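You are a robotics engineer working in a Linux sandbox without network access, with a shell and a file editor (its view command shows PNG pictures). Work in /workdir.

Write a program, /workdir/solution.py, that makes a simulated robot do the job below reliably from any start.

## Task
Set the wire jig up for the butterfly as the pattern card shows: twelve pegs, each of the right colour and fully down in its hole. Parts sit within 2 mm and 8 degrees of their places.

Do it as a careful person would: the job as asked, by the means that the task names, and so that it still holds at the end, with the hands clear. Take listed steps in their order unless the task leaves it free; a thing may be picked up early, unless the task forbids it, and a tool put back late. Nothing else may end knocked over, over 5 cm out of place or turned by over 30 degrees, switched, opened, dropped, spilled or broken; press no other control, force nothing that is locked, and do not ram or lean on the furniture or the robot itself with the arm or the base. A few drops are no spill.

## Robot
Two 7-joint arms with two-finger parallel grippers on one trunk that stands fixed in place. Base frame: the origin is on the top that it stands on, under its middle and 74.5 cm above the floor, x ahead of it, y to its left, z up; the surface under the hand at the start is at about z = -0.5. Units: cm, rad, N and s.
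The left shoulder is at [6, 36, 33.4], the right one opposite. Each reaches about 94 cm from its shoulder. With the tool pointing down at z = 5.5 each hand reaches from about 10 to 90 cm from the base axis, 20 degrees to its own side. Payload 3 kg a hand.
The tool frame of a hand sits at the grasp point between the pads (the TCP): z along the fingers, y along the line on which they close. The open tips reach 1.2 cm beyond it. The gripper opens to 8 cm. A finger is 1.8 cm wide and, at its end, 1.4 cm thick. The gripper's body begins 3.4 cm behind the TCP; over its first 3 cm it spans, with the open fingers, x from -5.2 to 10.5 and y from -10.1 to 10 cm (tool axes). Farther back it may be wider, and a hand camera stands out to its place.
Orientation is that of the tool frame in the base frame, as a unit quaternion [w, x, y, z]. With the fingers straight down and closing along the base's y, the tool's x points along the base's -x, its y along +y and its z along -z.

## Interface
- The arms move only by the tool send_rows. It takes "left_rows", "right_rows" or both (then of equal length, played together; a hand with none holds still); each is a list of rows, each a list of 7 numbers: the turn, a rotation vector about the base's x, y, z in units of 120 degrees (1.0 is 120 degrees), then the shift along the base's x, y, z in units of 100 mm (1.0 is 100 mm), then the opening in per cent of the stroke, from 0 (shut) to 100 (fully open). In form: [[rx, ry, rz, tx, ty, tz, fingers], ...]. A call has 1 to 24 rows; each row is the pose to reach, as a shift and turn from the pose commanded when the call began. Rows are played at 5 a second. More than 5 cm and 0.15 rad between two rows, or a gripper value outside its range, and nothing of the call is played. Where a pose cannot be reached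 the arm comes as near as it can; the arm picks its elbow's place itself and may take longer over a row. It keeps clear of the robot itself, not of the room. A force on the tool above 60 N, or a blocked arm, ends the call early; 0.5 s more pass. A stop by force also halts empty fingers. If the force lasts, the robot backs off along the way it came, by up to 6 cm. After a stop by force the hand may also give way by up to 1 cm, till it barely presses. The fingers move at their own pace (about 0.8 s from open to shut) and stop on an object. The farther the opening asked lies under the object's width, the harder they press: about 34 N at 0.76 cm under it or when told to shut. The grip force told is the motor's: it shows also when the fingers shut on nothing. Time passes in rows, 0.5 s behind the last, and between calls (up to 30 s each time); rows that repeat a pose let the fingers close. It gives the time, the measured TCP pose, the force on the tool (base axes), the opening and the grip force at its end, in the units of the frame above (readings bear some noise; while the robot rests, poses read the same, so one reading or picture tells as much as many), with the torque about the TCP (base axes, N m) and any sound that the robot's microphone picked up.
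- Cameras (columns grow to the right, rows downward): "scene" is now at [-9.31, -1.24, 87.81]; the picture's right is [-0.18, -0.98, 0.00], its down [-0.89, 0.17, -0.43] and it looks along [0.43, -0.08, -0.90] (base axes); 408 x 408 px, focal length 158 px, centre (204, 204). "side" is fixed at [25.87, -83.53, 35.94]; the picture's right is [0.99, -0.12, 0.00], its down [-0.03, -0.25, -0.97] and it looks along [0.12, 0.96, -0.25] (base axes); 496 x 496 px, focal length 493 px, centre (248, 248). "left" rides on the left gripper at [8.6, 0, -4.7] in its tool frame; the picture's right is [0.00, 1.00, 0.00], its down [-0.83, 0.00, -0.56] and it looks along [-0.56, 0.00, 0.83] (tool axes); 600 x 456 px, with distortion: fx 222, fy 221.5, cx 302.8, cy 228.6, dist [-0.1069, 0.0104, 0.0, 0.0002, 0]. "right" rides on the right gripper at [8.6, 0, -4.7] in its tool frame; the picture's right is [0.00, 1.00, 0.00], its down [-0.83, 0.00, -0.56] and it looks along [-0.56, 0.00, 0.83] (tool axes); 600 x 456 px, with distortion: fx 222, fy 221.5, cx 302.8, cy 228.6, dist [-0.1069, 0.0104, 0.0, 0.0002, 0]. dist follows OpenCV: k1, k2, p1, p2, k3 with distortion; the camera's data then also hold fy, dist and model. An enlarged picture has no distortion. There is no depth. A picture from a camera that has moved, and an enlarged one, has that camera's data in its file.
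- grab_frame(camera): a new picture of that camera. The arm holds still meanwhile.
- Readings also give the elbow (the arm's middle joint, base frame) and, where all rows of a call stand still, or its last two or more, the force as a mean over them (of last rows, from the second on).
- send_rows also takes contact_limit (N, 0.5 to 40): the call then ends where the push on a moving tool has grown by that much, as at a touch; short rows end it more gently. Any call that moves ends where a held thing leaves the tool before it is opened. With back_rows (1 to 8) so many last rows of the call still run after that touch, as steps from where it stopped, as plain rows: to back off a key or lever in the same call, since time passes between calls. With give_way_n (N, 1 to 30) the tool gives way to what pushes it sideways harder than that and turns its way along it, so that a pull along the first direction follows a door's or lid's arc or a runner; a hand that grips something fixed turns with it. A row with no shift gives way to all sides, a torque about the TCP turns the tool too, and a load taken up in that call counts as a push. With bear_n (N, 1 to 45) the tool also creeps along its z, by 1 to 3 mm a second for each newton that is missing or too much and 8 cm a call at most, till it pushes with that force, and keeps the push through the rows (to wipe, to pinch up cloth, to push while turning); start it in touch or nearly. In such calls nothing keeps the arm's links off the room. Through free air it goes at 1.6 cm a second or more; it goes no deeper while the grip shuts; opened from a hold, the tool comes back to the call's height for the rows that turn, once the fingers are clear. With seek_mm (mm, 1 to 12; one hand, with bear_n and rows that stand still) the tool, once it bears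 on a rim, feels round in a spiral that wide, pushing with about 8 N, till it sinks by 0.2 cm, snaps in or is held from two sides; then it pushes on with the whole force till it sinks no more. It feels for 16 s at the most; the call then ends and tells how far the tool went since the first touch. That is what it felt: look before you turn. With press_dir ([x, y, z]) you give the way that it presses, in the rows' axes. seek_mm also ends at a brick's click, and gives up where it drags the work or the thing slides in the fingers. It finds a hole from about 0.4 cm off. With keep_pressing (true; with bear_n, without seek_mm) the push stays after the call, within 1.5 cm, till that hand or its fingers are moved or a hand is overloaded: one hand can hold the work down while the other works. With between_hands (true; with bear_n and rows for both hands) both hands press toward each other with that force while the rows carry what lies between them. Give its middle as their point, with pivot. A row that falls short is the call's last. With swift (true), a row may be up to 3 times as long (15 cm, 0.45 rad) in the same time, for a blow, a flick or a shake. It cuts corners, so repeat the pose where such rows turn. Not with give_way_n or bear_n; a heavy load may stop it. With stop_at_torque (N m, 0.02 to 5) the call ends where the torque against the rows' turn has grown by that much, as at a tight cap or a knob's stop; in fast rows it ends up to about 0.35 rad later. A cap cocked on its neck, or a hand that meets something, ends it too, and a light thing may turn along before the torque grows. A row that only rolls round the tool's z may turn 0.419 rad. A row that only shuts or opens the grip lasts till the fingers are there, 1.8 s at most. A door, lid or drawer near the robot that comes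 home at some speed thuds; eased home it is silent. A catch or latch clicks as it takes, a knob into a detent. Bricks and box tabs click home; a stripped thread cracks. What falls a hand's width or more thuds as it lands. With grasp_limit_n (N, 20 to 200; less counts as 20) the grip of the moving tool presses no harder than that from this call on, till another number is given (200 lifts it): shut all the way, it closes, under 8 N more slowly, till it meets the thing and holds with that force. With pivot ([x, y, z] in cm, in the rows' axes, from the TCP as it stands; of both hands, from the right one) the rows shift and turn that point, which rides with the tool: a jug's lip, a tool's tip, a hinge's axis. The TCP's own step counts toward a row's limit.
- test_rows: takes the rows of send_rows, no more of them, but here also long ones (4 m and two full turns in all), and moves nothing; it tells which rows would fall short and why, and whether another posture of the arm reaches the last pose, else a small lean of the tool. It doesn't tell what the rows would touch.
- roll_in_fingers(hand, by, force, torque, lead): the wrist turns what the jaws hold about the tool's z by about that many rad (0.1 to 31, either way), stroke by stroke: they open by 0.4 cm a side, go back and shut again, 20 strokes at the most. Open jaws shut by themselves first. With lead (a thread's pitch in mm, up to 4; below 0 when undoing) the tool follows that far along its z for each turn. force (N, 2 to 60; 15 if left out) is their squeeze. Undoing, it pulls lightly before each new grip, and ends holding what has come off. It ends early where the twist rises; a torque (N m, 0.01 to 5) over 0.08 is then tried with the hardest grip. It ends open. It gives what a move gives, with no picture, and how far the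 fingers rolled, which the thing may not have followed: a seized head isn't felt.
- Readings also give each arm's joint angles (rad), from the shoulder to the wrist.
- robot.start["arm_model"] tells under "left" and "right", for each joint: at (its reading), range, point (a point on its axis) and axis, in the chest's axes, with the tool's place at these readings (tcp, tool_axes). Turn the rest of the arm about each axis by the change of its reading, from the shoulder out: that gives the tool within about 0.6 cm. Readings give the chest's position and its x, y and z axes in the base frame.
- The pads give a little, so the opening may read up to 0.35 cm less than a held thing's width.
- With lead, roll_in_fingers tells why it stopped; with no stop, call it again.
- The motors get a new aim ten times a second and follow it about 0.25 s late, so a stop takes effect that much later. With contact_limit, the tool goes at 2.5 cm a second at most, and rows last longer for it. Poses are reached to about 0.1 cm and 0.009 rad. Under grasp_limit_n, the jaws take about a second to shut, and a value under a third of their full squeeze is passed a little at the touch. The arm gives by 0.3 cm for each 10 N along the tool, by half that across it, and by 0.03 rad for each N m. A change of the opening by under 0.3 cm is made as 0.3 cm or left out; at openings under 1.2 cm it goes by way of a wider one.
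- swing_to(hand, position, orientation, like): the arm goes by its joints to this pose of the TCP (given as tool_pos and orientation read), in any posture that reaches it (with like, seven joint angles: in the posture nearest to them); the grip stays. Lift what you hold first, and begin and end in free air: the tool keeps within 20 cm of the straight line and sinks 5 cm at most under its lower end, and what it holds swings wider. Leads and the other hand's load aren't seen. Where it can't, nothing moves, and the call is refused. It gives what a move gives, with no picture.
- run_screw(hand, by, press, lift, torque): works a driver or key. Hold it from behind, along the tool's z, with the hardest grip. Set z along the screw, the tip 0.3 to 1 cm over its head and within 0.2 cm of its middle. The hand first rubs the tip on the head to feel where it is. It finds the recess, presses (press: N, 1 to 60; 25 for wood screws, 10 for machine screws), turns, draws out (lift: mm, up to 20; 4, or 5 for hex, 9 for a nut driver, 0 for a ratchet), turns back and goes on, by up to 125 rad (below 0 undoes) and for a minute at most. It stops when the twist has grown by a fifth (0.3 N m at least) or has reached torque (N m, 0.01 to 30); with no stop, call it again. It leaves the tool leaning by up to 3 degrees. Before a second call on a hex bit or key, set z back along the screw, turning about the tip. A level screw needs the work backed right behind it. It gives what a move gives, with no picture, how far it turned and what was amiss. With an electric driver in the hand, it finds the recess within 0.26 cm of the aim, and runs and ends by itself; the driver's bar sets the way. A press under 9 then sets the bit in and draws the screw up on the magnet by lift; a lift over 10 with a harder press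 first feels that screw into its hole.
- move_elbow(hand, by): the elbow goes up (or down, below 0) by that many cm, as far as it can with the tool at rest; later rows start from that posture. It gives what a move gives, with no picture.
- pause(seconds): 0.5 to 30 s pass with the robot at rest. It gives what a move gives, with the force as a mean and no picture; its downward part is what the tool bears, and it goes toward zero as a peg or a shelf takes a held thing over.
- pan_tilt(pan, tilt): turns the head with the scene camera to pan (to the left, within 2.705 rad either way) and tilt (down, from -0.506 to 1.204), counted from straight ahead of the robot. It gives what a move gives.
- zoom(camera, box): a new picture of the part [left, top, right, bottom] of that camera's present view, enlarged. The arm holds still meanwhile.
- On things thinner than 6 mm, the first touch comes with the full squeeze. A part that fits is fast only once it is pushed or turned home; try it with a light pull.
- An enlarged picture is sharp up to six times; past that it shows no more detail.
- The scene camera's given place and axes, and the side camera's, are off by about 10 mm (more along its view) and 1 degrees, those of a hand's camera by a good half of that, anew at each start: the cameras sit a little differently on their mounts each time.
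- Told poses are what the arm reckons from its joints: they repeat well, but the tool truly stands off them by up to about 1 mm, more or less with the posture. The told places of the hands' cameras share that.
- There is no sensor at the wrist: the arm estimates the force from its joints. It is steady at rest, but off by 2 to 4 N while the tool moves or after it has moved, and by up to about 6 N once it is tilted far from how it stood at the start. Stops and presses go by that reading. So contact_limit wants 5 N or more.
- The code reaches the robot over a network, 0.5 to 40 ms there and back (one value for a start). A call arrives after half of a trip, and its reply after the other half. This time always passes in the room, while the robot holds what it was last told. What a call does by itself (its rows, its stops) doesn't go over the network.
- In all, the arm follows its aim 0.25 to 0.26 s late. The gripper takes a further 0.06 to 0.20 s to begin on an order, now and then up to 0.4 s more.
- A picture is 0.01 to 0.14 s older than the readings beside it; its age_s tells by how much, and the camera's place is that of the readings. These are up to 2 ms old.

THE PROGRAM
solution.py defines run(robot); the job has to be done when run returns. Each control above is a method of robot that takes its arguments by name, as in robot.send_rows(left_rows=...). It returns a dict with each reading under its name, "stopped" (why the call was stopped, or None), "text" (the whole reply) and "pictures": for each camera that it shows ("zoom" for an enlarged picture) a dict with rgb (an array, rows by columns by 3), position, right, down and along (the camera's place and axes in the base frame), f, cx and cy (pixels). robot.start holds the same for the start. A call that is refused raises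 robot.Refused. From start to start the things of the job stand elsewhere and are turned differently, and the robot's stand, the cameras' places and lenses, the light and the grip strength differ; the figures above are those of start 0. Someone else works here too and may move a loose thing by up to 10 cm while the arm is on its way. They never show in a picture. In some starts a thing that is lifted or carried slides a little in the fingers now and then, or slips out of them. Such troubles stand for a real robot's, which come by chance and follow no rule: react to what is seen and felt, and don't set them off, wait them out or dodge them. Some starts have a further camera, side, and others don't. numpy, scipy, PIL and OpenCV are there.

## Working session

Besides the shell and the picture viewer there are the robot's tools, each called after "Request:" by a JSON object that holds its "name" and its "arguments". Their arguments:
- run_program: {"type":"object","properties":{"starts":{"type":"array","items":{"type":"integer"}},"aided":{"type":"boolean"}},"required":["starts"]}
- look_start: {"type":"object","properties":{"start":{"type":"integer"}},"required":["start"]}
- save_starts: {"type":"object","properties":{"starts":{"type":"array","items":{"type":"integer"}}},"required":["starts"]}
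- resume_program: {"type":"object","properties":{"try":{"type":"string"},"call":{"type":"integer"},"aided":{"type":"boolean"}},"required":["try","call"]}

Start 0 reads:
time: 0.0
left_tool_pos: [56.06, 14.55, 30.51]
left_orientation: [0.0, 0.0, 1.0, 0.0]
left_ft_force: [0.0, 0.0, 0.0]
left_wrist_torque: [0.0, 0.0, 0.0]
left_width: 8.0
left_grip_force: 0.0
left_joint angles: [0.312, 0.017, 0.094, 2.119, -0.002, 1.005, 0.407]
left_elbow: [14.1, 32.63, 64.9]
right_tool_pos: [54.66, -33.34, 26.25]
right_orientation: [0.0, 0.0, 1.0, 0.0]
right_ft_force: [0.0, 0.0, 0.0]
right_wrist_torque: [0.0, 0.0, 0.0]
right_width: 8.0
right_grip_force: 0.0
right_joint angles: [0.005, -0.091, 0.049, 2.367, 0.005, 0.866, 0.051]
right_elbow: [11.4, -35.6, 65.6]
chest position: [-0.01, -0.02, 33.41]
chest axes: [[1.0, -0.0002, 0.0], [0.0002, 1.0, 0.0], [0.0, 0.0, 1.0]]
head pan, tilt: [-0.185, 1.122]
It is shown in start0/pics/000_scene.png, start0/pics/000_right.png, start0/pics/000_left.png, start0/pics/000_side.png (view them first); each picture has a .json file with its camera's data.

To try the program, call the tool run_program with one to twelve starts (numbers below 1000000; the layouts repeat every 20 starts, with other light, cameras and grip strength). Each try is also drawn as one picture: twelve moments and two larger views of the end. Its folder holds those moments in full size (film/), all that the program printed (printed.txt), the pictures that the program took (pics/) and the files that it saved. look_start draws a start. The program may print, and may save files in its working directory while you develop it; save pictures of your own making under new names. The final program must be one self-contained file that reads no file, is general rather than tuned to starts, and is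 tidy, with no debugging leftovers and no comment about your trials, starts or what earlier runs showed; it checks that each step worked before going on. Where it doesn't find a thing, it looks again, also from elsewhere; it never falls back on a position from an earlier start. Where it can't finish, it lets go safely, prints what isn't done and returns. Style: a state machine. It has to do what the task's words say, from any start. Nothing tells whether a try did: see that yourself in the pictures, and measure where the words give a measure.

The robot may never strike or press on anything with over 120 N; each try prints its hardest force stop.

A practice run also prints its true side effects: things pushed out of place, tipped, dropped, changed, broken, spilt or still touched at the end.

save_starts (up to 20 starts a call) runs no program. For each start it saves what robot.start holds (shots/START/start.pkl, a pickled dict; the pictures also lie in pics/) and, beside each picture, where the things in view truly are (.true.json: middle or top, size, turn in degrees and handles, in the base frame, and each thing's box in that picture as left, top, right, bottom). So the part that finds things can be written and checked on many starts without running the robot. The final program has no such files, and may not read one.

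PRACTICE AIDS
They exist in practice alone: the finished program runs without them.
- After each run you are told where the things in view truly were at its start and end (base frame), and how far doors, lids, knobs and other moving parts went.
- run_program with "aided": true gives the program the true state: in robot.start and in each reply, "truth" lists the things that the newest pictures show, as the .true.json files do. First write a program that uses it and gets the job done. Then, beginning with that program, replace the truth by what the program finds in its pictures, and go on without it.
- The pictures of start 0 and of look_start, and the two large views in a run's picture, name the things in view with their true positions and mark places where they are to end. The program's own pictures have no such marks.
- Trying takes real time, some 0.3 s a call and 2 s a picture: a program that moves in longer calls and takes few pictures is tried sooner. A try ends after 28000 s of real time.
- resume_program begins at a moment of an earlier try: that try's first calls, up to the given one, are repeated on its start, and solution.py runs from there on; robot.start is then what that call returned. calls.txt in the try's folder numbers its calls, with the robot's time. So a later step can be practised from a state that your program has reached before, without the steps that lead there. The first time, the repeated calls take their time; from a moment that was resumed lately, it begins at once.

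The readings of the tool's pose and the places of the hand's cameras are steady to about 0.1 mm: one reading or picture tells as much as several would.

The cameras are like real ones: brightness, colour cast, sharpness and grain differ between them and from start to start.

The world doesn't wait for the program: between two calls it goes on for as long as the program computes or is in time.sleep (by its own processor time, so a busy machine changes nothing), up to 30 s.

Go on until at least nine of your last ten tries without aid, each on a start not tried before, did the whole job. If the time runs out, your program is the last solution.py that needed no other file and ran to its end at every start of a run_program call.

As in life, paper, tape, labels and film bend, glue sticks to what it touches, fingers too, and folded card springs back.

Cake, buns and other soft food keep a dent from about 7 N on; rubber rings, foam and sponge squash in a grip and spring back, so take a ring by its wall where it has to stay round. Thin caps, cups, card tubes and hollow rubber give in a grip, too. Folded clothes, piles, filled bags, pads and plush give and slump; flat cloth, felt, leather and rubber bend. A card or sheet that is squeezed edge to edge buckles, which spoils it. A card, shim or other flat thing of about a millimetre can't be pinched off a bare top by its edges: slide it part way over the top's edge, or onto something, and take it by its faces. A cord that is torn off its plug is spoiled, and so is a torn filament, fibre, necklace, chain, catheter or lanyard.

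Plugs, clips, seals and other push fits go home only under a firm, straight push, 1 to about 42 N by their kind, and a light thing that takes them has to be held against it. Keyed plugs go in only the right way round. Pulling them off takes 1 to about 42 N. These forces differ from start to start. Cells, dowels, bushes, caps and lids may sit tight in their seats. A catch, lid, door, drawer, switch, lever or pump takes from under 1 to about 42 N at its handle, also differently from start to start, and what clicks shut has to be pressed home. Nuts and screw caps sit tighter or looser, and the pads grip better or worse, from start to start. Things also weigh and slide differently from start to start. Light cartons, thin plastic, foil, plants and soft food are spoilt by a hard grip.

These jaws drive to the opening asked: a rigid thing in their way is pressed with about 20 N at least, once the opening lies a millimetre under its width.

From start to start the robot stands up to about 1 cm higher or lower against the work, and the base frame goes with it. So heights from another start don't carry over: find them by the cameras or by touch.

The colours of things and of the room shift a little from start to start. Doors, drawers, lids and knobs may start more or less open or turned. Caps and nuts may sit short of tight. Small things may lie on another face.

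```bash
cd /workdir; ls -laR . | head -50; cat start0/pics/*.json; nproc; free -g; python3 -c "import cv2, numpy, scipy; print(cv2.__version__, numpy.__version__, scipy.__version__)"
```

```text
.:
total 16
drwxr-xr-x  4 agent agent 4096 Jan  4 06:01 .
drwxr-xr-x 22 root  root  4096 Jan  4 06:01 ..
drwxr-xr-x  2 agent agent 4096 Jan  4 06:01 pics
drwxr-xr-x  3 agent agent 4096 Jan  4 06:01 start0

./pics:
total 8
drwxr-xr-x 2 agent agent 4096 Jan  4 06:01 .
drwxr-xr-x 4 agent agent 4096 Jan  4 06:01 ..

./start0:
total 12
drwxr-xr-x 3 agent agent 4096 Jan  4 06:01 .
drwxr-xr-x 4 agent agent 4096 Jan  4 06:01 ..
drwxr-xr-x 2 agent agent 4096 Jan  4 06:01 pics

./start0/pics:
total 1360
drwxr-xr-x 2 agent agent   4096 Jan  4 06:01 .
drwxr-xr-x 3 agent agent   4096 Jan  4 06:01 ..
-rw-r--r-- 1 agent agent    267 Jan  1  1970 000_left.json
-rw-r--r-- 1 agent agent 338300 Jan  1  1970 000_left.png
-rw-r--r-- 1 agent agent    267 Jan  1  1970 000_right.json
-rw-r--r-- 1 agent agent 377566 Jan  1  1970 000_right.png
-rw-r--r-- 1 agent agent    194 Jan  1  1970 000_scene.json
-rw-r--r-- 1 agent agent 229321 Jan  1  1970 000_scene.png
-rw-r--r-- 1 agent agent    196 Jan  1  1970 000_side.json
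-rw-r--r-- 1 agent agent 414943 Jan  1  1970 000_side.png
{"position": [47.42, 14.52, 35.28], "right": [-0.0006, 1.0, 0.0005], "down": [0.8273, 0.0002, 0.5617], "along": [0.5617, 0.0008, -0.8273], "f": 222.0, "cx": 302.8, "cy": 228.6, "fy": 221.5, "dist": [-0.1069, 0.0104, 0.0, 0.0002, 0], "model": "radial", "age_s": 0.045}{"position": [46.04, -33.49, 31.02], "right": [-0.0007, 1.0, 0.0001], "down": [0.8276, 0.0006, 0.5613], "along": [0.5613, 0.0004, -0.8276], "f": 222.0, "cx": 302.8, "cy": 228.6, "fy": 221.5, "dist": [-0.1069, 0.0104, 0.0, 0.0002, 0], "model": "radial", "age_s": 0.04}{"position": [-9.31, -1.24, 87.81], "right": [-0.1835, -0.983, 0.0], "down": [-0.886, 0.1654, -0.4331], "along": [0.4258, -0.0795, -0.9013], "f": 158.3, "cx": 204.0, "cy": 204.0, "age_s": 0.036}{"position": [25.87, -83.53, 35.94], "right": [0.9922, -0.1246, 0.0], "down": [-0.0312, -0.2483, -0.9682], "along": [0.1206, 0.9606, -0.2502], "f": 493.4, "cx": 248.0, "cy": 248.0, "age_s": 0.062}2
               total        used        free      shared  buff/cache   available
Mem:               3           0           3           0           0           3
Swap:              0           0           0
4.12.0 2.3.5 1.16.1
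```

View /workdir/start0/pics/000_scene.png

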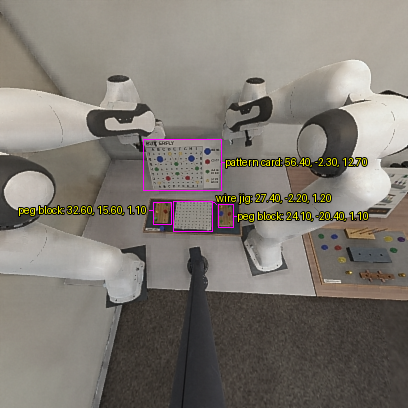

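View /workdir/start0/pics/000_right.png

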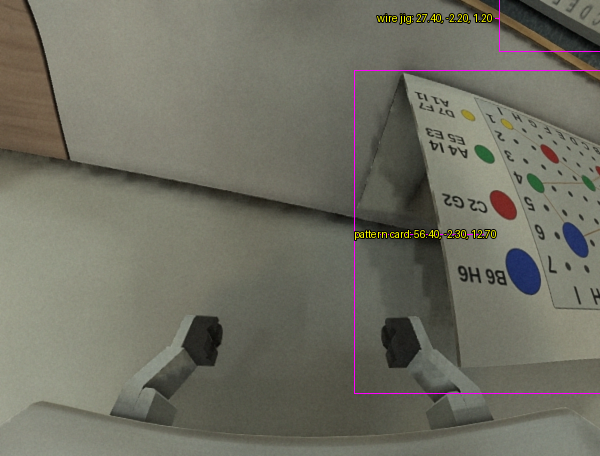

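View /workdir/start0/pics/000_left.png

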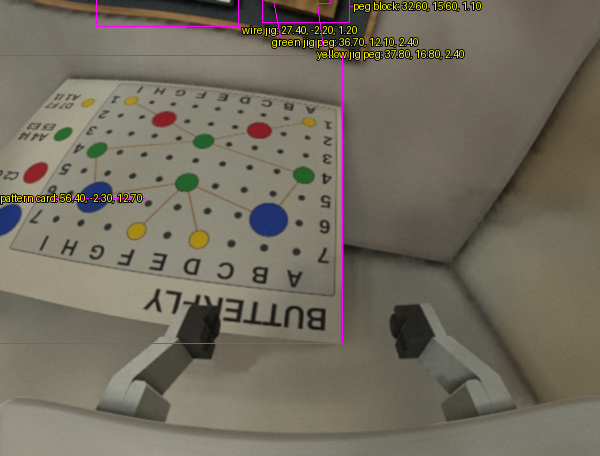

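View /workdir/start0/pics/000_side.png

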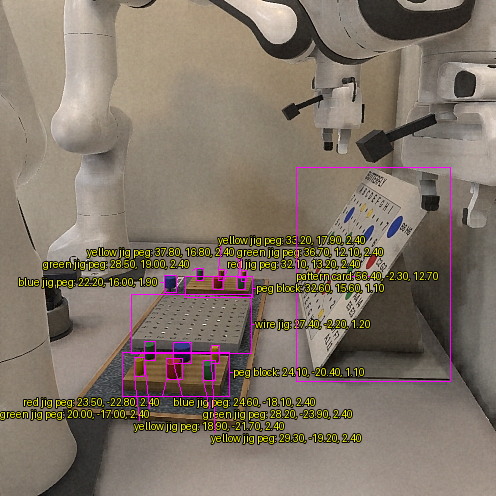

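Request:
{"name": "save_starts", "arguments": {"starts": [0,1,2,3,4,5,6,7,8,9,10,11,12,13,14,15,16,17,18,19]}}

```text
shots/0: start.pkl, pics/000_scene.true.json, pics/000_right.true.json, pics/000_left.true.json, pics/000_side.true.json
shots/1: start.pkl, pics/000_scene.true.json, pics/000_right.true.json, pics/000_left.true.json, pics/000_side.true.json
shots/2: start.pkl, pics/000_scene.true.json, pics/000_right.true.json, pics/000_left.true.json, pics/000_side.true.json
shots/3: start.pkl, pics/000_scene.true.json, pics/000_right.true.json, pics/000_left.true.json, pics/000_side.true.json
shots/4: start.pkl, pics/000_scene.true.json, pics/000_right.true.json, pics/000_left.true.json, pics/000_side.true.json
shots/5: start.pkl, pics/000_scene.true.json, pics/000_right.true.json, pics/000_left.true.json, pics/000_side.true.json
shots/6: start.pkl, pics/000_scene.true.json, pics/000_right.true.json, pics/000_left.true.json, pics/000_side.true.json
shots/7: start.pkl, pics/000_scene.true.json, pics/000_right.true.json, pics/000_left.true.json, pics/000_side.true.json
shots/8: start.pkl, pics/000_scene.true.json, pics/000_right.true.json, pics/000_left.true.json, pics/000_side.true.json
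shots/9: start.pkl, pics/000_scene.true.json, pics/000_right.true.json, pics/000_left.true.json, pics/000_side.true.json
shots/10: start.pkl, pics/000_scene.true.json, pics/000_right.true.json, pics/000_left.true.json, pics/000_side.true.json
shots/11: start.pkl, pics/000_scene.true.json, pics/000_right.true.json, pics/000_left.true.json, pics/000_side.true.json
shots/12: start.pkl, pics/000_scene.true.json, pics/000_right.true.json, pics/000_left.true.json, pics/000_side.true.json
shots/13: start.pkl, pics/000_scene.true.json, pics/000_right.true.json, pics/000_left.true.json, pics/000_side.true.json
shots/14: start.pkl, pics/000_scene.true.json, pics/000_right.true.json, pics/000_left.true.json, pics/000_side.true.json
shots/15: start.pkl, pics/000_scene.true.json, pics/000_right.true.json, pics/000_left.true.json, pics/000_side.true.json
shots/16: start.pkl, pics/000_scene.true.json, pics/000_right.true.json, pics/000_left.true.json, pics/000_side.true.json
shots/17: start.pkl, pics/000_scene.true.json, pics/000_right.true.json, pics/000_left.true.json, pics/000_side.true.json
shots/18: start.pkl, pics/000_scene.true.json, pics/000_right.true.json, pics/000_left.true.json, pics/000_side.true.json
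shots/19: start.pkl, pics/000_scene.true.json, pics/000_right.true.json, pics/000_left.true.json, pics/000_side.true.json
```

```bash
cd /workdir; ls shots/0 shots/0/pics shots/1/pics; for c in scene side left right; do echo $c; cat shots/0/pics/000_$c.true.json; echo; done; python3 -c "
import pickle
s=pickle.load(open('shots/0/start.pkl','rb'))
for k,v in s.items():
    if k=='pictures':
        for c,p in v.items(): print(c,{a:(b if a!='rgb' else b.shape) for a,b in p.items()})
    else: print(k,repr(v))
"
```

```text
shots/0:
pics
start.pkl

shots/0/pics:
000_left.json
000_left.png
000_left.true.json
000_right.json
000_right.png
000_right.true.json
000_scene.json
000_scene.png
000_scene.true.json
000_side.json
000_side.png
000_side.true.json

shots/1/pics:
000_left.json
000_left.png
000_left.true.json
000_right.json
000_right.png
000_right.true.json
000_scene.json
000_scene.png
000_scene.true.json
000_side.json
000_side.png
000_side.true.json
scene
{"time_s": 0.0, "things": [{"name": "wire jig", "centre": [27.4, -2.2, 1.2], "size": [21.0, 17.0, 1.8], "yaw": -103.0, "tilt": 0, "foot_top_z": [0.3, 2.1], "box": [173, 201, 212, 231]}, {"name": "blue jig peg", "centre": [22.2, 16.0, 1.9], "size": [2.5, 2.5, 3.3], "yaw": -97.0, "tilt": 0, "foot_top_z": [0.3, 3.6]}, {"name": "blue jig peg", "centre": [24.6, -18.1, 2.4], "size": [2.5, 2.5, 3.3], "yaw": -103.0, "tilt": 0, "foot_top_z": [0.8, 4.1]}, {"name": "red jig peg", "centre": [32.1, 13.2, 2.4], "size": [2.0, 2.0, 3.3], "yaw": -103.0, "tilt": 0, "foot_top_z": [0.8, 4.1]}, {"name": "red jig peg", "centre": [23.5, -22.8, 2.4], "size": [2.0, 2.0, 3.3], "yaw": -103.0, "tilt": 0, "foot_top_z": [0.8, 4.1]}, {"name": "green jig peg", "centre": [36.7, 12.1, 2.4], "size": [1.6, 1.6, 3.3], "yaw": -103.0, "tilt": 0, "foot_top_z":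 [0.8, 4.1]}, {"name": "green jig peg", "centre": [28.2, -23.9, 2.4], "size": [1.6, 1.6, 3.3], "yaw": -103.0, "tilt": 0, "foot_top_z": [0.8, 4.1]}, {"name": "green jig peg", "centre": [28.5, 19.0, 2.4], "size": [1.6, 1.6, 3.3], "yaw": -103.0, "tilt": 0, "foot_top_z": [0.8, 4.1]}, {"name": "green jig peg", "centre": [20.0, -17.0, 2.4], "size": [1.6, 1.6, 3.3], "yaw": -103.0, "tilt": 0, "foot_top_z": [0.8, 4.1]}, {"name": "yellow jig peg", "centre": [37.8, 16.8, 2.4], "size": [1.2, 1.2, 3.3], "yaw": -103.0, "tilt": 0, "foot_top_z": [0.8, 4.1]}, {"name": "yellow jig peg", "centre": [18.9, -21.7, 2.4], "size": [1.2, 1.2, 3.3], "yaw": -103.0, "tilt": 0, "foot_top_z": [0.8, 4.1]}, {"name": "yellow jig peg", "centre": [33.2, 17.9, 2.4], "size": [1.2, 1.2, 3.3], "yaw": -103.0, "tilt": 0, "foot_top_z": [0.8, 4.1]}, {"name": "yellow jig peg", "centre": [29.3, -19.2, 2.4], "size": [1.2, 1.2, 3.3], "yaw": -103.0, "tilt": 0, "foot_top_z": [0.8, 4.1]}, {"name": "pattern card", "centre": [56.4, -2.3, 12.7], "size": [42.0, 19.3, 26.5], "yaw": -99.0, "tilt": 0, "foot_top_z": [-0.5, 26.0], "box": [143, 139, 221, 190]}, {"name": "peg block", "centre": [32.6, 15.6, 1.1], "size": [8.4, 13.2, 1.6], "yaw": -103.0, "tilt": 0, "foot_top_z": [0.3, 1.9], "box": [153, 202, 171, 224]}, {"name": "peg block", "centre": [24.1, -20.4, 1.1], "size": [8.4, 13.2, 1.6], "yaw": -103.0, "tilt": 0, "foot_top_z": [0.3, 1.9], "box": [218, 204, 233, 227]}]}
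side
{"time_s": 0.0, "things": [{"name": "wire jig", "centre": [27.4, -2.2, 1.2], "size": [21.0, 17.0, 1.8], "yaw": -103.0, "tilt": 0, "foot_top_z": [0.3, 2.1], "box": [131, 294, 251, 353]}, {"name": "blue jig peg", "centre": [22.2, 16.0, 1.9], "size": [2.5, 2.5, 3.3], "yaw": -97.0, "tilt": 0, "foot_top_z": [0.3, 3.6], "box": [164, 275, 176, 292]}, {"name": "blue jig peg", "centre": [24.6, -18.1, 2.4], "size": [2.5, 2.5, 3.3], "yaw": -103.0, "tilt": 0, "foot_top_z": [0.8, 4.1], "box": [173, 342, 191, 363]}, {"name": "red jig peg", "centre": [32.1, 13.2, 2.4], "size": [2.0, 2.0, 3.3], "yaw": -103.0, "tilt": 0, "foot_top_z": [0.8, 4.1], "box": [213, 276, 223, 289]}, {"name": "red jig peg", "centre": [23.5, -22.8, 2.4], "size": [2.0, 2.0, 3.3], "yaw": -103.0, "tilt": 0, "foot_top_z": [0.8, 4.1], "box": [166, 358, 182, 379]}, {"name": "green jig peg", "centre": [36.7, 12.1, 2.4], "size": [1.6, 1.6, 3.3], "yaw": -103.0, "tilt": 0, "foot_top_z": [0.8, 4.1], "box": [237, 277, 245, 289]}, {"name": "green jig peg", "centre": [28.2, -23.9, 2.4], "size": [1.6, 1.6, 3.3], "yaw": -103.0, "tilt": 0, "foot_top_z": [0.8, 4.1], "box": [203, 360, 215, 380]}, {"name": "green jig peg", "centre": [28.5, 19.0, 2.4], "size": [1.6, 1.6, 3.3], "yaw": -103.0, "tilt": 0, "foot_top_z": [0.8, 4.1], "box": [196, 268, 203, 280]}, {"name": "green jig peg", "centre": [20.0, -17.0, 2.4], "size": [1.6, 1.6, 3.3], "yaw": -103.0, "tilt": 0, "foot_top_z": [0.8, 4.1], "box": [144, 341, 155, 360]}, {"name": "yellow jig peg", "centre": [37.8, 16.8, 2.4], "size": [1.2, 1.2, 3.3], "yaw": -103.0, "tilt": 0, "foot_top_z": [0.8, 4.1], "box": [241, 270, 246, 281]}, {"name": "yellow jig peg", "centre": [18.9, -21.7, 2.4], "size": [1.2, 1.2, 3.3], "yaw": -103.0, "tilt": 0, "foot_top_z": [0.8, 4.1], "box": [134, 357, 144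, 376]}, {"name": "yellow jig peg", "centre": [33.2, 17.9, 2.4], "size": [1.2, 1.2, 3.3], "yaw": -103.0, "tilt": 0, "foot_top_z": [0.8, 4.1], "box": [218, 269, 224, 280]}, {"name": "yellow jig peg", "centre": [29.3, -19.2, 2.4], "size": [1.2, 1.2, 3.3], "yaw": -103.0, "tilt": 0, "foot_top_z": [0.8, 4.1], "box": [211, 345, 219, 363]}, {"name": "pattern card", "centre": [56.4, -2.3, 12.7], "size": [42.0, 19.3, 26.5], "yaw": -99.0, "tilt": 0, "foot_top_z": [-0.5, 26.0], "box": [296, 167, 450, 381]}, {"name": "peg block", "centre": [32.6, 15.6, 1.1], "size": [8.4, 13.2, 1.6], "yaw": -103.0, "tilt": 0, "foot_top_z": [0.3, 1.9], "box": [185, 276, 252, 297]}, {"name": "peg block", "centre": [24.1, -20.4, 1.1], "size": [8.4, 13.2, 1.6], "yaw": -103.0, "tilt": 0, "foot_top_z": [0.3, 1.9], "box": [122, 352, 229, 396]}]}
left
{"time_s": 0.0, "things": [{"name": "wire jig", "centre": [27.4, -2.2, 1.2], "size": [21.0, 17.0, 1.8], "yaw": -103.0, "tilt": 0, "foot_top_z": [0.3, 2.1], "box": [96, -31, 238, 26]}, {"name": "blue jig peg", "centre": [22.2, 16.0, 1.9], "size": [2.5, 2.5, 3.3], "yaw": -97.0, "tilt": 0, "foot_top_z": [0.3, 3.6]}, {"name": "blue jig peg", "centre": [24.6, -18.1, 2.4], "size": [2.5, 2.5, 3.3], "yaw": -103.0, "tilt": 0, "foot_top_z": [0.8, 4.1]}, {"name": "red jig peg", "centre": [32.1, 13.2, 2.4], "size": [2.0, 2.0, 3.3], "yaw": -103.0, "tilt": 0, "foot_top_z": [0.8, 4.1]}, {"name": "red jig peg", "centre": [23.5, -22.8, 2.4], "size": [2.0, 2.0, 3.3], "yaw": -103.0, "tilt": 0, "foot_top_z": [0.8, 4.1]}, {"name": "green jig peg", "centre": [36.7, 12.1, 2.4], "size": [1.6, 1.6, 3.3], "yaw": -103.0, "tilt": 0, "foot_top_z": [0.8, 4.1], "box": [272, -29, 289, -5]}, {"name": "green jig peg", "centre": [28.2, -23.9, 2.4], "size": [1.6, 1.6, 3.3], "yaw": -103.0, "tilt":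 0, "foot_top_z": [0.8, 4.1]}, {"name": "green jig peg", "centre": [28.5, 19.0, 2.4], "size": [1.6, 1.6, 3.3], "yaw": -103.0, "tilt": 0, "foot_top_z": [0.8, 4.1]}, {"name": "green jig peg", "centre": [20.0, -17.0, 2.4], "size": [1.6, 1.6, 3.3], "yaw": -103.0, "tilt": 0, "foot_top_z": [0.8, 4.1]}, {"name": "yellow jig peg", "centre": [37.8, 16.8, 2.4], "size": [1.2, 1.2, 3.3], "yaw": -103.0, "tilt": 0, "foot_top_z": [0.8, 4.1], "box": [317, -15, 330, 3]}, {"name": "yellow jig peg", "centre": [18.9, -21.7, 2.4], "size": [1.2, 1.2, 3.3], "yaw": -103.0, "tilt": 0, "foot_top_z": [0.8, 4.1]}, {"name": "yellow jig peg", "centre": [33.2, 17.9, 2.4], "size": [1.2, 1.2, 3.3], "yaw": -103.0, "tilt": 0, "foot_top_z": [0.8, 4.1]}, {"name": "yellow jig peg", "centre": [29.3, -19.2, 2.4], "size": [1.2, 1.2, 3.3], "yaw": -103.0, "tilt": 0, "foot_top_z": [0.8, 4.1]}, {"name": "pattern card", "centre": [56.4, -2.3, 12.7], "size": [42.0, 19.3, 26.5], "yaw": -99.0, "tilt": 0, "foot_top_z": [-0.5, 26.0], "box": [-9, 55, 342, 343]}, {"name": "peg block", "centre": [32.6, 15.6, 1.1], "size": [8.4, 13.2, 1.6], "yaw": -103.0, "tilt": 0, "foot_top_z": [0.3, 1.9], "box": [262, -32, 349, 22]}, {"name": "peg block", "centre": [24.1, -20.4, 1.1], "size": [8.4, 13.2, 1.6], "yaw": -103.0, "tilt": 0, "foot_top_z": [0.3, 1.9]}]}
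right
{"time_s": 0.0, "things": [{"name": "wire jig", "centre": [27.4, -2.2, 1.2], "size": [21.0, 17.0, 1.8], "yaw": -103.0, "tilt": 0, "foot_top_z": [0.3, 2.1], "box": [499, -12, 610, 51]}, {"name": "blue jig peg", "centre": [22.2, 16.0, 1.9], "size": [2.5, 2.5, 3.3], "yaw": -97.0, "tilt": 0, "foot_top_z": [0.3, 3.6]}, {"name": "blue jig peg", "centre": [24.6, -18.1, 2.4], "size": [2.5, 2.5, 3.3], "yaw": -103.0, "tilt": 0, "foot_top_z": [0.8, 4.1]}, {"name": "red jig peg", "centre": [32.1, 13.2, 2.4], "size": [2.0, 2.0, 3.3], "yaw": -103.0, "tilt": 0, "foot_top_z": [0.8, 4.1]}, {"name": "red jig peg", "centre": [23.5, -22.8, 2.4], "size": [2.0, 2.0, 3.3], "yaw": -103.0, "tilt": 0, "foot_top_z": [0.8, 4.1]}, {"name": "green jig peg", "centre": [36.7, 12.1, 2.4], "size": [1.6, 1.6, 3.3], "yaw": -103.0, "tilt": 0, "foot_top_z": [0.8, 4.1]}, {"name": "green jig peg", "centre": [28.2, -23.9, 2.4], "size": [1.6, 1.6, 3.3], "yaw": -103.0, "tilt": 0, "foot_top_z": [0.8, 4.1]}, {"name": "green jig peg", "centre": [28.5, 19.0, 2.4], "size": [1.6, 1.6, 3.3], "yaw": -103.0, "tilt": 0, "foot_top_z": [0.8, 4.1]}, {"name": "green jig peg", "centre": [20.0, -17.0, 2.4], "size": [1.6, 1.6, 3.3], "yaw": -103.0, "tilt": 0, "foot_top_z": [0.8, 4.1]}, {"name": "yellow jig peg", "centre": [37.8, 16.8, 2.4], "size": [1.2, 1.2, 3.3], "yaw": -103.0, "tilt": 0, "foot_top_z": [0.8, 4.1]}, {"name": "yellow jig peg", "centre": [18.9, -21.7, 2.4], "size": [1.2, 1.2, 3.3], "yaw": -103.0, "tilt": 0, "foot_top_z": [0.8, 4.1]}, {"name": "yellow jig peg", "centre": [33.2, 17.9, 2.4], "size": [1.2, 1.2, 3.3], "yaw": -103.0, "tilt": 0, "foot_top_z": [0.8, 4.1]}, {"name": "yellow jig peg", "centre": [29.3, -19.2, 2.4], "size": [1.2, 1.2, 3.3], "yaw": -103.0, "tilt": 0, "foot_top_z": [0.8, 4.1]}, {"name": "pattern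 card", "centre": [56.4, -2.3, 12.7], "size": [42.0, 19.3, 26.5], "yaw": -99.0, "tilt": 0, "foot_top_z": [-0.5, 26.0], "box": [354, 70, 613, 393]}, {"name": "peg block", "centre": [32.6, 15.6, 1.1], "size": [8.4, 13.2, 1.6], "yaw": -103.0, "tilt": 0, "foot_top_z": [0.3, 1.9]}, {"name": "peg block", "centre": [24.1, -20.4, 1.1], "size": [8.4, 13.2, 1.6], "yaw": -103.0, "tilt": 0, "foot_top_z": [0.3, 1.9]}]}
stopped None
text 'time: 0.0\nleft_tool_pos: [56.06, 14.55, 30.51]\nleft_orientation: [0.0, 0.0, 1.0, 0.0]\nleft_ft_force: [0.0, 0.0, 0.0]\nleft_wrist_torque: [0.0, 0.0, 0.0]\nleft_width: 8.0\nleft_grip_force: 0.0\nleft_joint angles: [0.312, 0.017, 0.094, 2.119, -0.002, 1.005, 0.407]\nleft_elbow: [14.1, 32.63, 64.9]\nright_tool_pos: [54.66, -33.34, 26.25]\nright_orientation: [0.0, 0.0, 1.0, 0.0]\nright_ft_force: [0.0, 0.0, 0.0]\nright_wrist_torque: [0.0, 0.0, 0.0]\nright_width: 8.0\nright_grip_force: 0.0\nright_joint angles: [0.005, -0.091, 0.049, 2.367, 0.005, 0.866, 0.051]\nright_elbow: [11.4, -35.6, 65.6]\nchest position: [-0.01, -0.02, 33.41]\nchest axes: [[1.0, -0.0002, 0.0], [0.0002, 1.0, 0.0], [0.0, 0.0, 1.0]]\nhead pan, tilt: [-0.185, 1.122]'
time 0.0
left_tool_pos [56.06, 14.55, 30.51]
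left_orientation [0.0, 0.0, 1.0, 0.0]
left_ft_force [0.0, 0.0, 0.0]
left_wrist_torque [0.0, 0.0, 0.0]
left_width 8.0
left_grip_force 0.0
left_joint angles [0.312, 0.017, 0.094, 2.119, -0.002, 1.005, 0.407]
left_elbow [14.1, 32.63, 64.9]
right_tool_pos [54.66, -33.34, 26.25]
right_orientation [0.0, 0.0, 1.0, 0.0]
right_ft_force [0.0, 0.0, 0.0]
right_wrist_torque [0.0, 0.0, 0.0]
right_width 8.0
right_grip_force 0.0
right_joint angles [0.005, -0.091, 0.049, 2.367, 0.005, 0.866, 0.051]
right_elbow [11.4, -35.6, 65.6]
chest position [-0.01, -0.02, 33.41]
chest axes [[1.0, -0.0002, 0.0], [0.0002, 1.0, 0.0], [0.0, 0.0, 1.0]]
head pan, tilt [-0.185, 1.122]
scene {'position': array([-9.31, -1.24, 87.81]), 'right': array([-0.1835, -0.983 ,  0.    ]), 'down': array([-0.886 ,  0.1654, -0.4331]), 'along': array([ 0.4258, -0.0795, -0.9013]), 'f': 158.3, 'cx': 204.0, 'cy': 204.0, 'age_s': 0.036, 'rgb': (408, 408, 3)}
right {'position': array([ 46.04, -33.49,  31.02]), 'right': array([-7.e-04,  1.e+00,  1.e-04]), 'down': array([8.276e-01, 6.000e-04, 5.613e-01]), 'along': array([ 5.613e-01,  4.000e-04, -8.276e-01]), 'f': 222.0, 'cx': 302.8, 'cy': 228.6, 'fy': 221.5, 'dist': array([-0.1069,  0.0104,  0.    ,  0.0002,  0.    ]), 'model': 'radial', 'age_s': 0.04, 'rgb': (456, 600, 3)}
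left {'position': array([47.42, 14.52, 35.28]), 'right': array([-6.e-04,  1.e+00,  5.e-04]), 'down': array([8.273e-01, 2.000e-04, 5.617e-01]), 'along': array([ 5.617e-01,  8.000e-04, -8.273e-01]), 'f': 222.0, 'cx': 302.8, 'cy': 228.6, 'fy': 221.5, 'dist': array([-0.1069,  0.0104,  0.    ,  0.0002,  0.    ]), 'model': 'radial', 'age_s': 0.045, 'rgb': (456, 600, 3)}
side {'position': array([ 25.87, -83.53,  35.94]), 'right': array([ 0.9922, -0.1246,  0.    ]), 'down': array([-0.0312, -0.2483, -0.9682]), 'along': array([ 0.1206,  0.9606, -0.2502]), 'f': 493.4, 'cx': 248.0, 'cy': 248.0, 'age_s': 0.062, 'rgb': (496, 496, 3)}
arm_model {'left': {'at': [0.31172, 0.01798, 0.09355, 2.11848, -0.00227, 1.00514, 0.40631], 'range': [[-2.86234, 2.86234], [-1.72788, 1.72788], [-2.86234, 2.86234], [0.10472, 3.03687], [-2.86234, 2.86234], [-0.57596, 3.12414], [-3.64774, 2.07694]], 'point': [[6.0, 36.0, 0.0], [6.0, 36.0, 0.0], [6.54, 35.83, 31.6], [14.12, 32.57, 31.45], [47.97, 18.03, 17.84], [47.97, 18.03, 17.84], [56.06, 14.55, 7.14]], 'axis': [[0.0, 0.0, -1.0], [0.3067, 0.9518, 0.0], [-0.0171, 0.0055, -0.9998], [0.3942, 0.919, -0.0017], [-0.7756, 0.3336, 0.5359], [0.3953, 0.9186, 0.0002], [-0.0002, -0.0001, 1.0]], 'slides': [False, False, False, False, False, False, False], 'tcp': [56.06, 14.56, -2.86], 'tool_axes': [[-1.0, 0.0001, -0.0002], [0.0001, 1.0, 0.0001], [0.0002, 0.0001, -1.0]]}, 'right': {'at': [0.00559, -0.09023, 0.04887, 2.36702, 0.00593, 0.86499, 0.05044], 'range': [[-2.86234, 2.86234], [-1.72788, 1.72788], [-2.86234, 2.86234], [0.10472, 3.03687], [-2.86234, 2.86234], [-0.57596, 3.12414], [-3.64774, 2.07694]], 'point': [[6.0, -36.0, 0.0], [6.0, -36.0, 0.0], [3.15, -36.02, 31.48], [11.36, -35.57, 32.22], [45.88, -33.77, 13.58], [45.88, -33.77, 13.58], [54.67, -33.33, 2.88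]], 'axis': [[0.0, 0.0, 1.0], [-0.0057, 1.0, 0.0], [-0.0901, -0.0005, 0.9959], [-0.0542, 0.9985, -0.0044], [0.7599, 0.0384, -0.6488], [-0.0504, 0.9987, 0.0001], [-0.0003, 0.0001, -1.0]], 'slides': [False, False, False, False, False, False, False], 'tcp': [54.67, -33.33, -7.12], 'tool_axes': [[-1.0, 0.0, 0.0003], [0.0, 1.0, 0.0001], [-0.0003, 0.0001, -1.0]]}}
```

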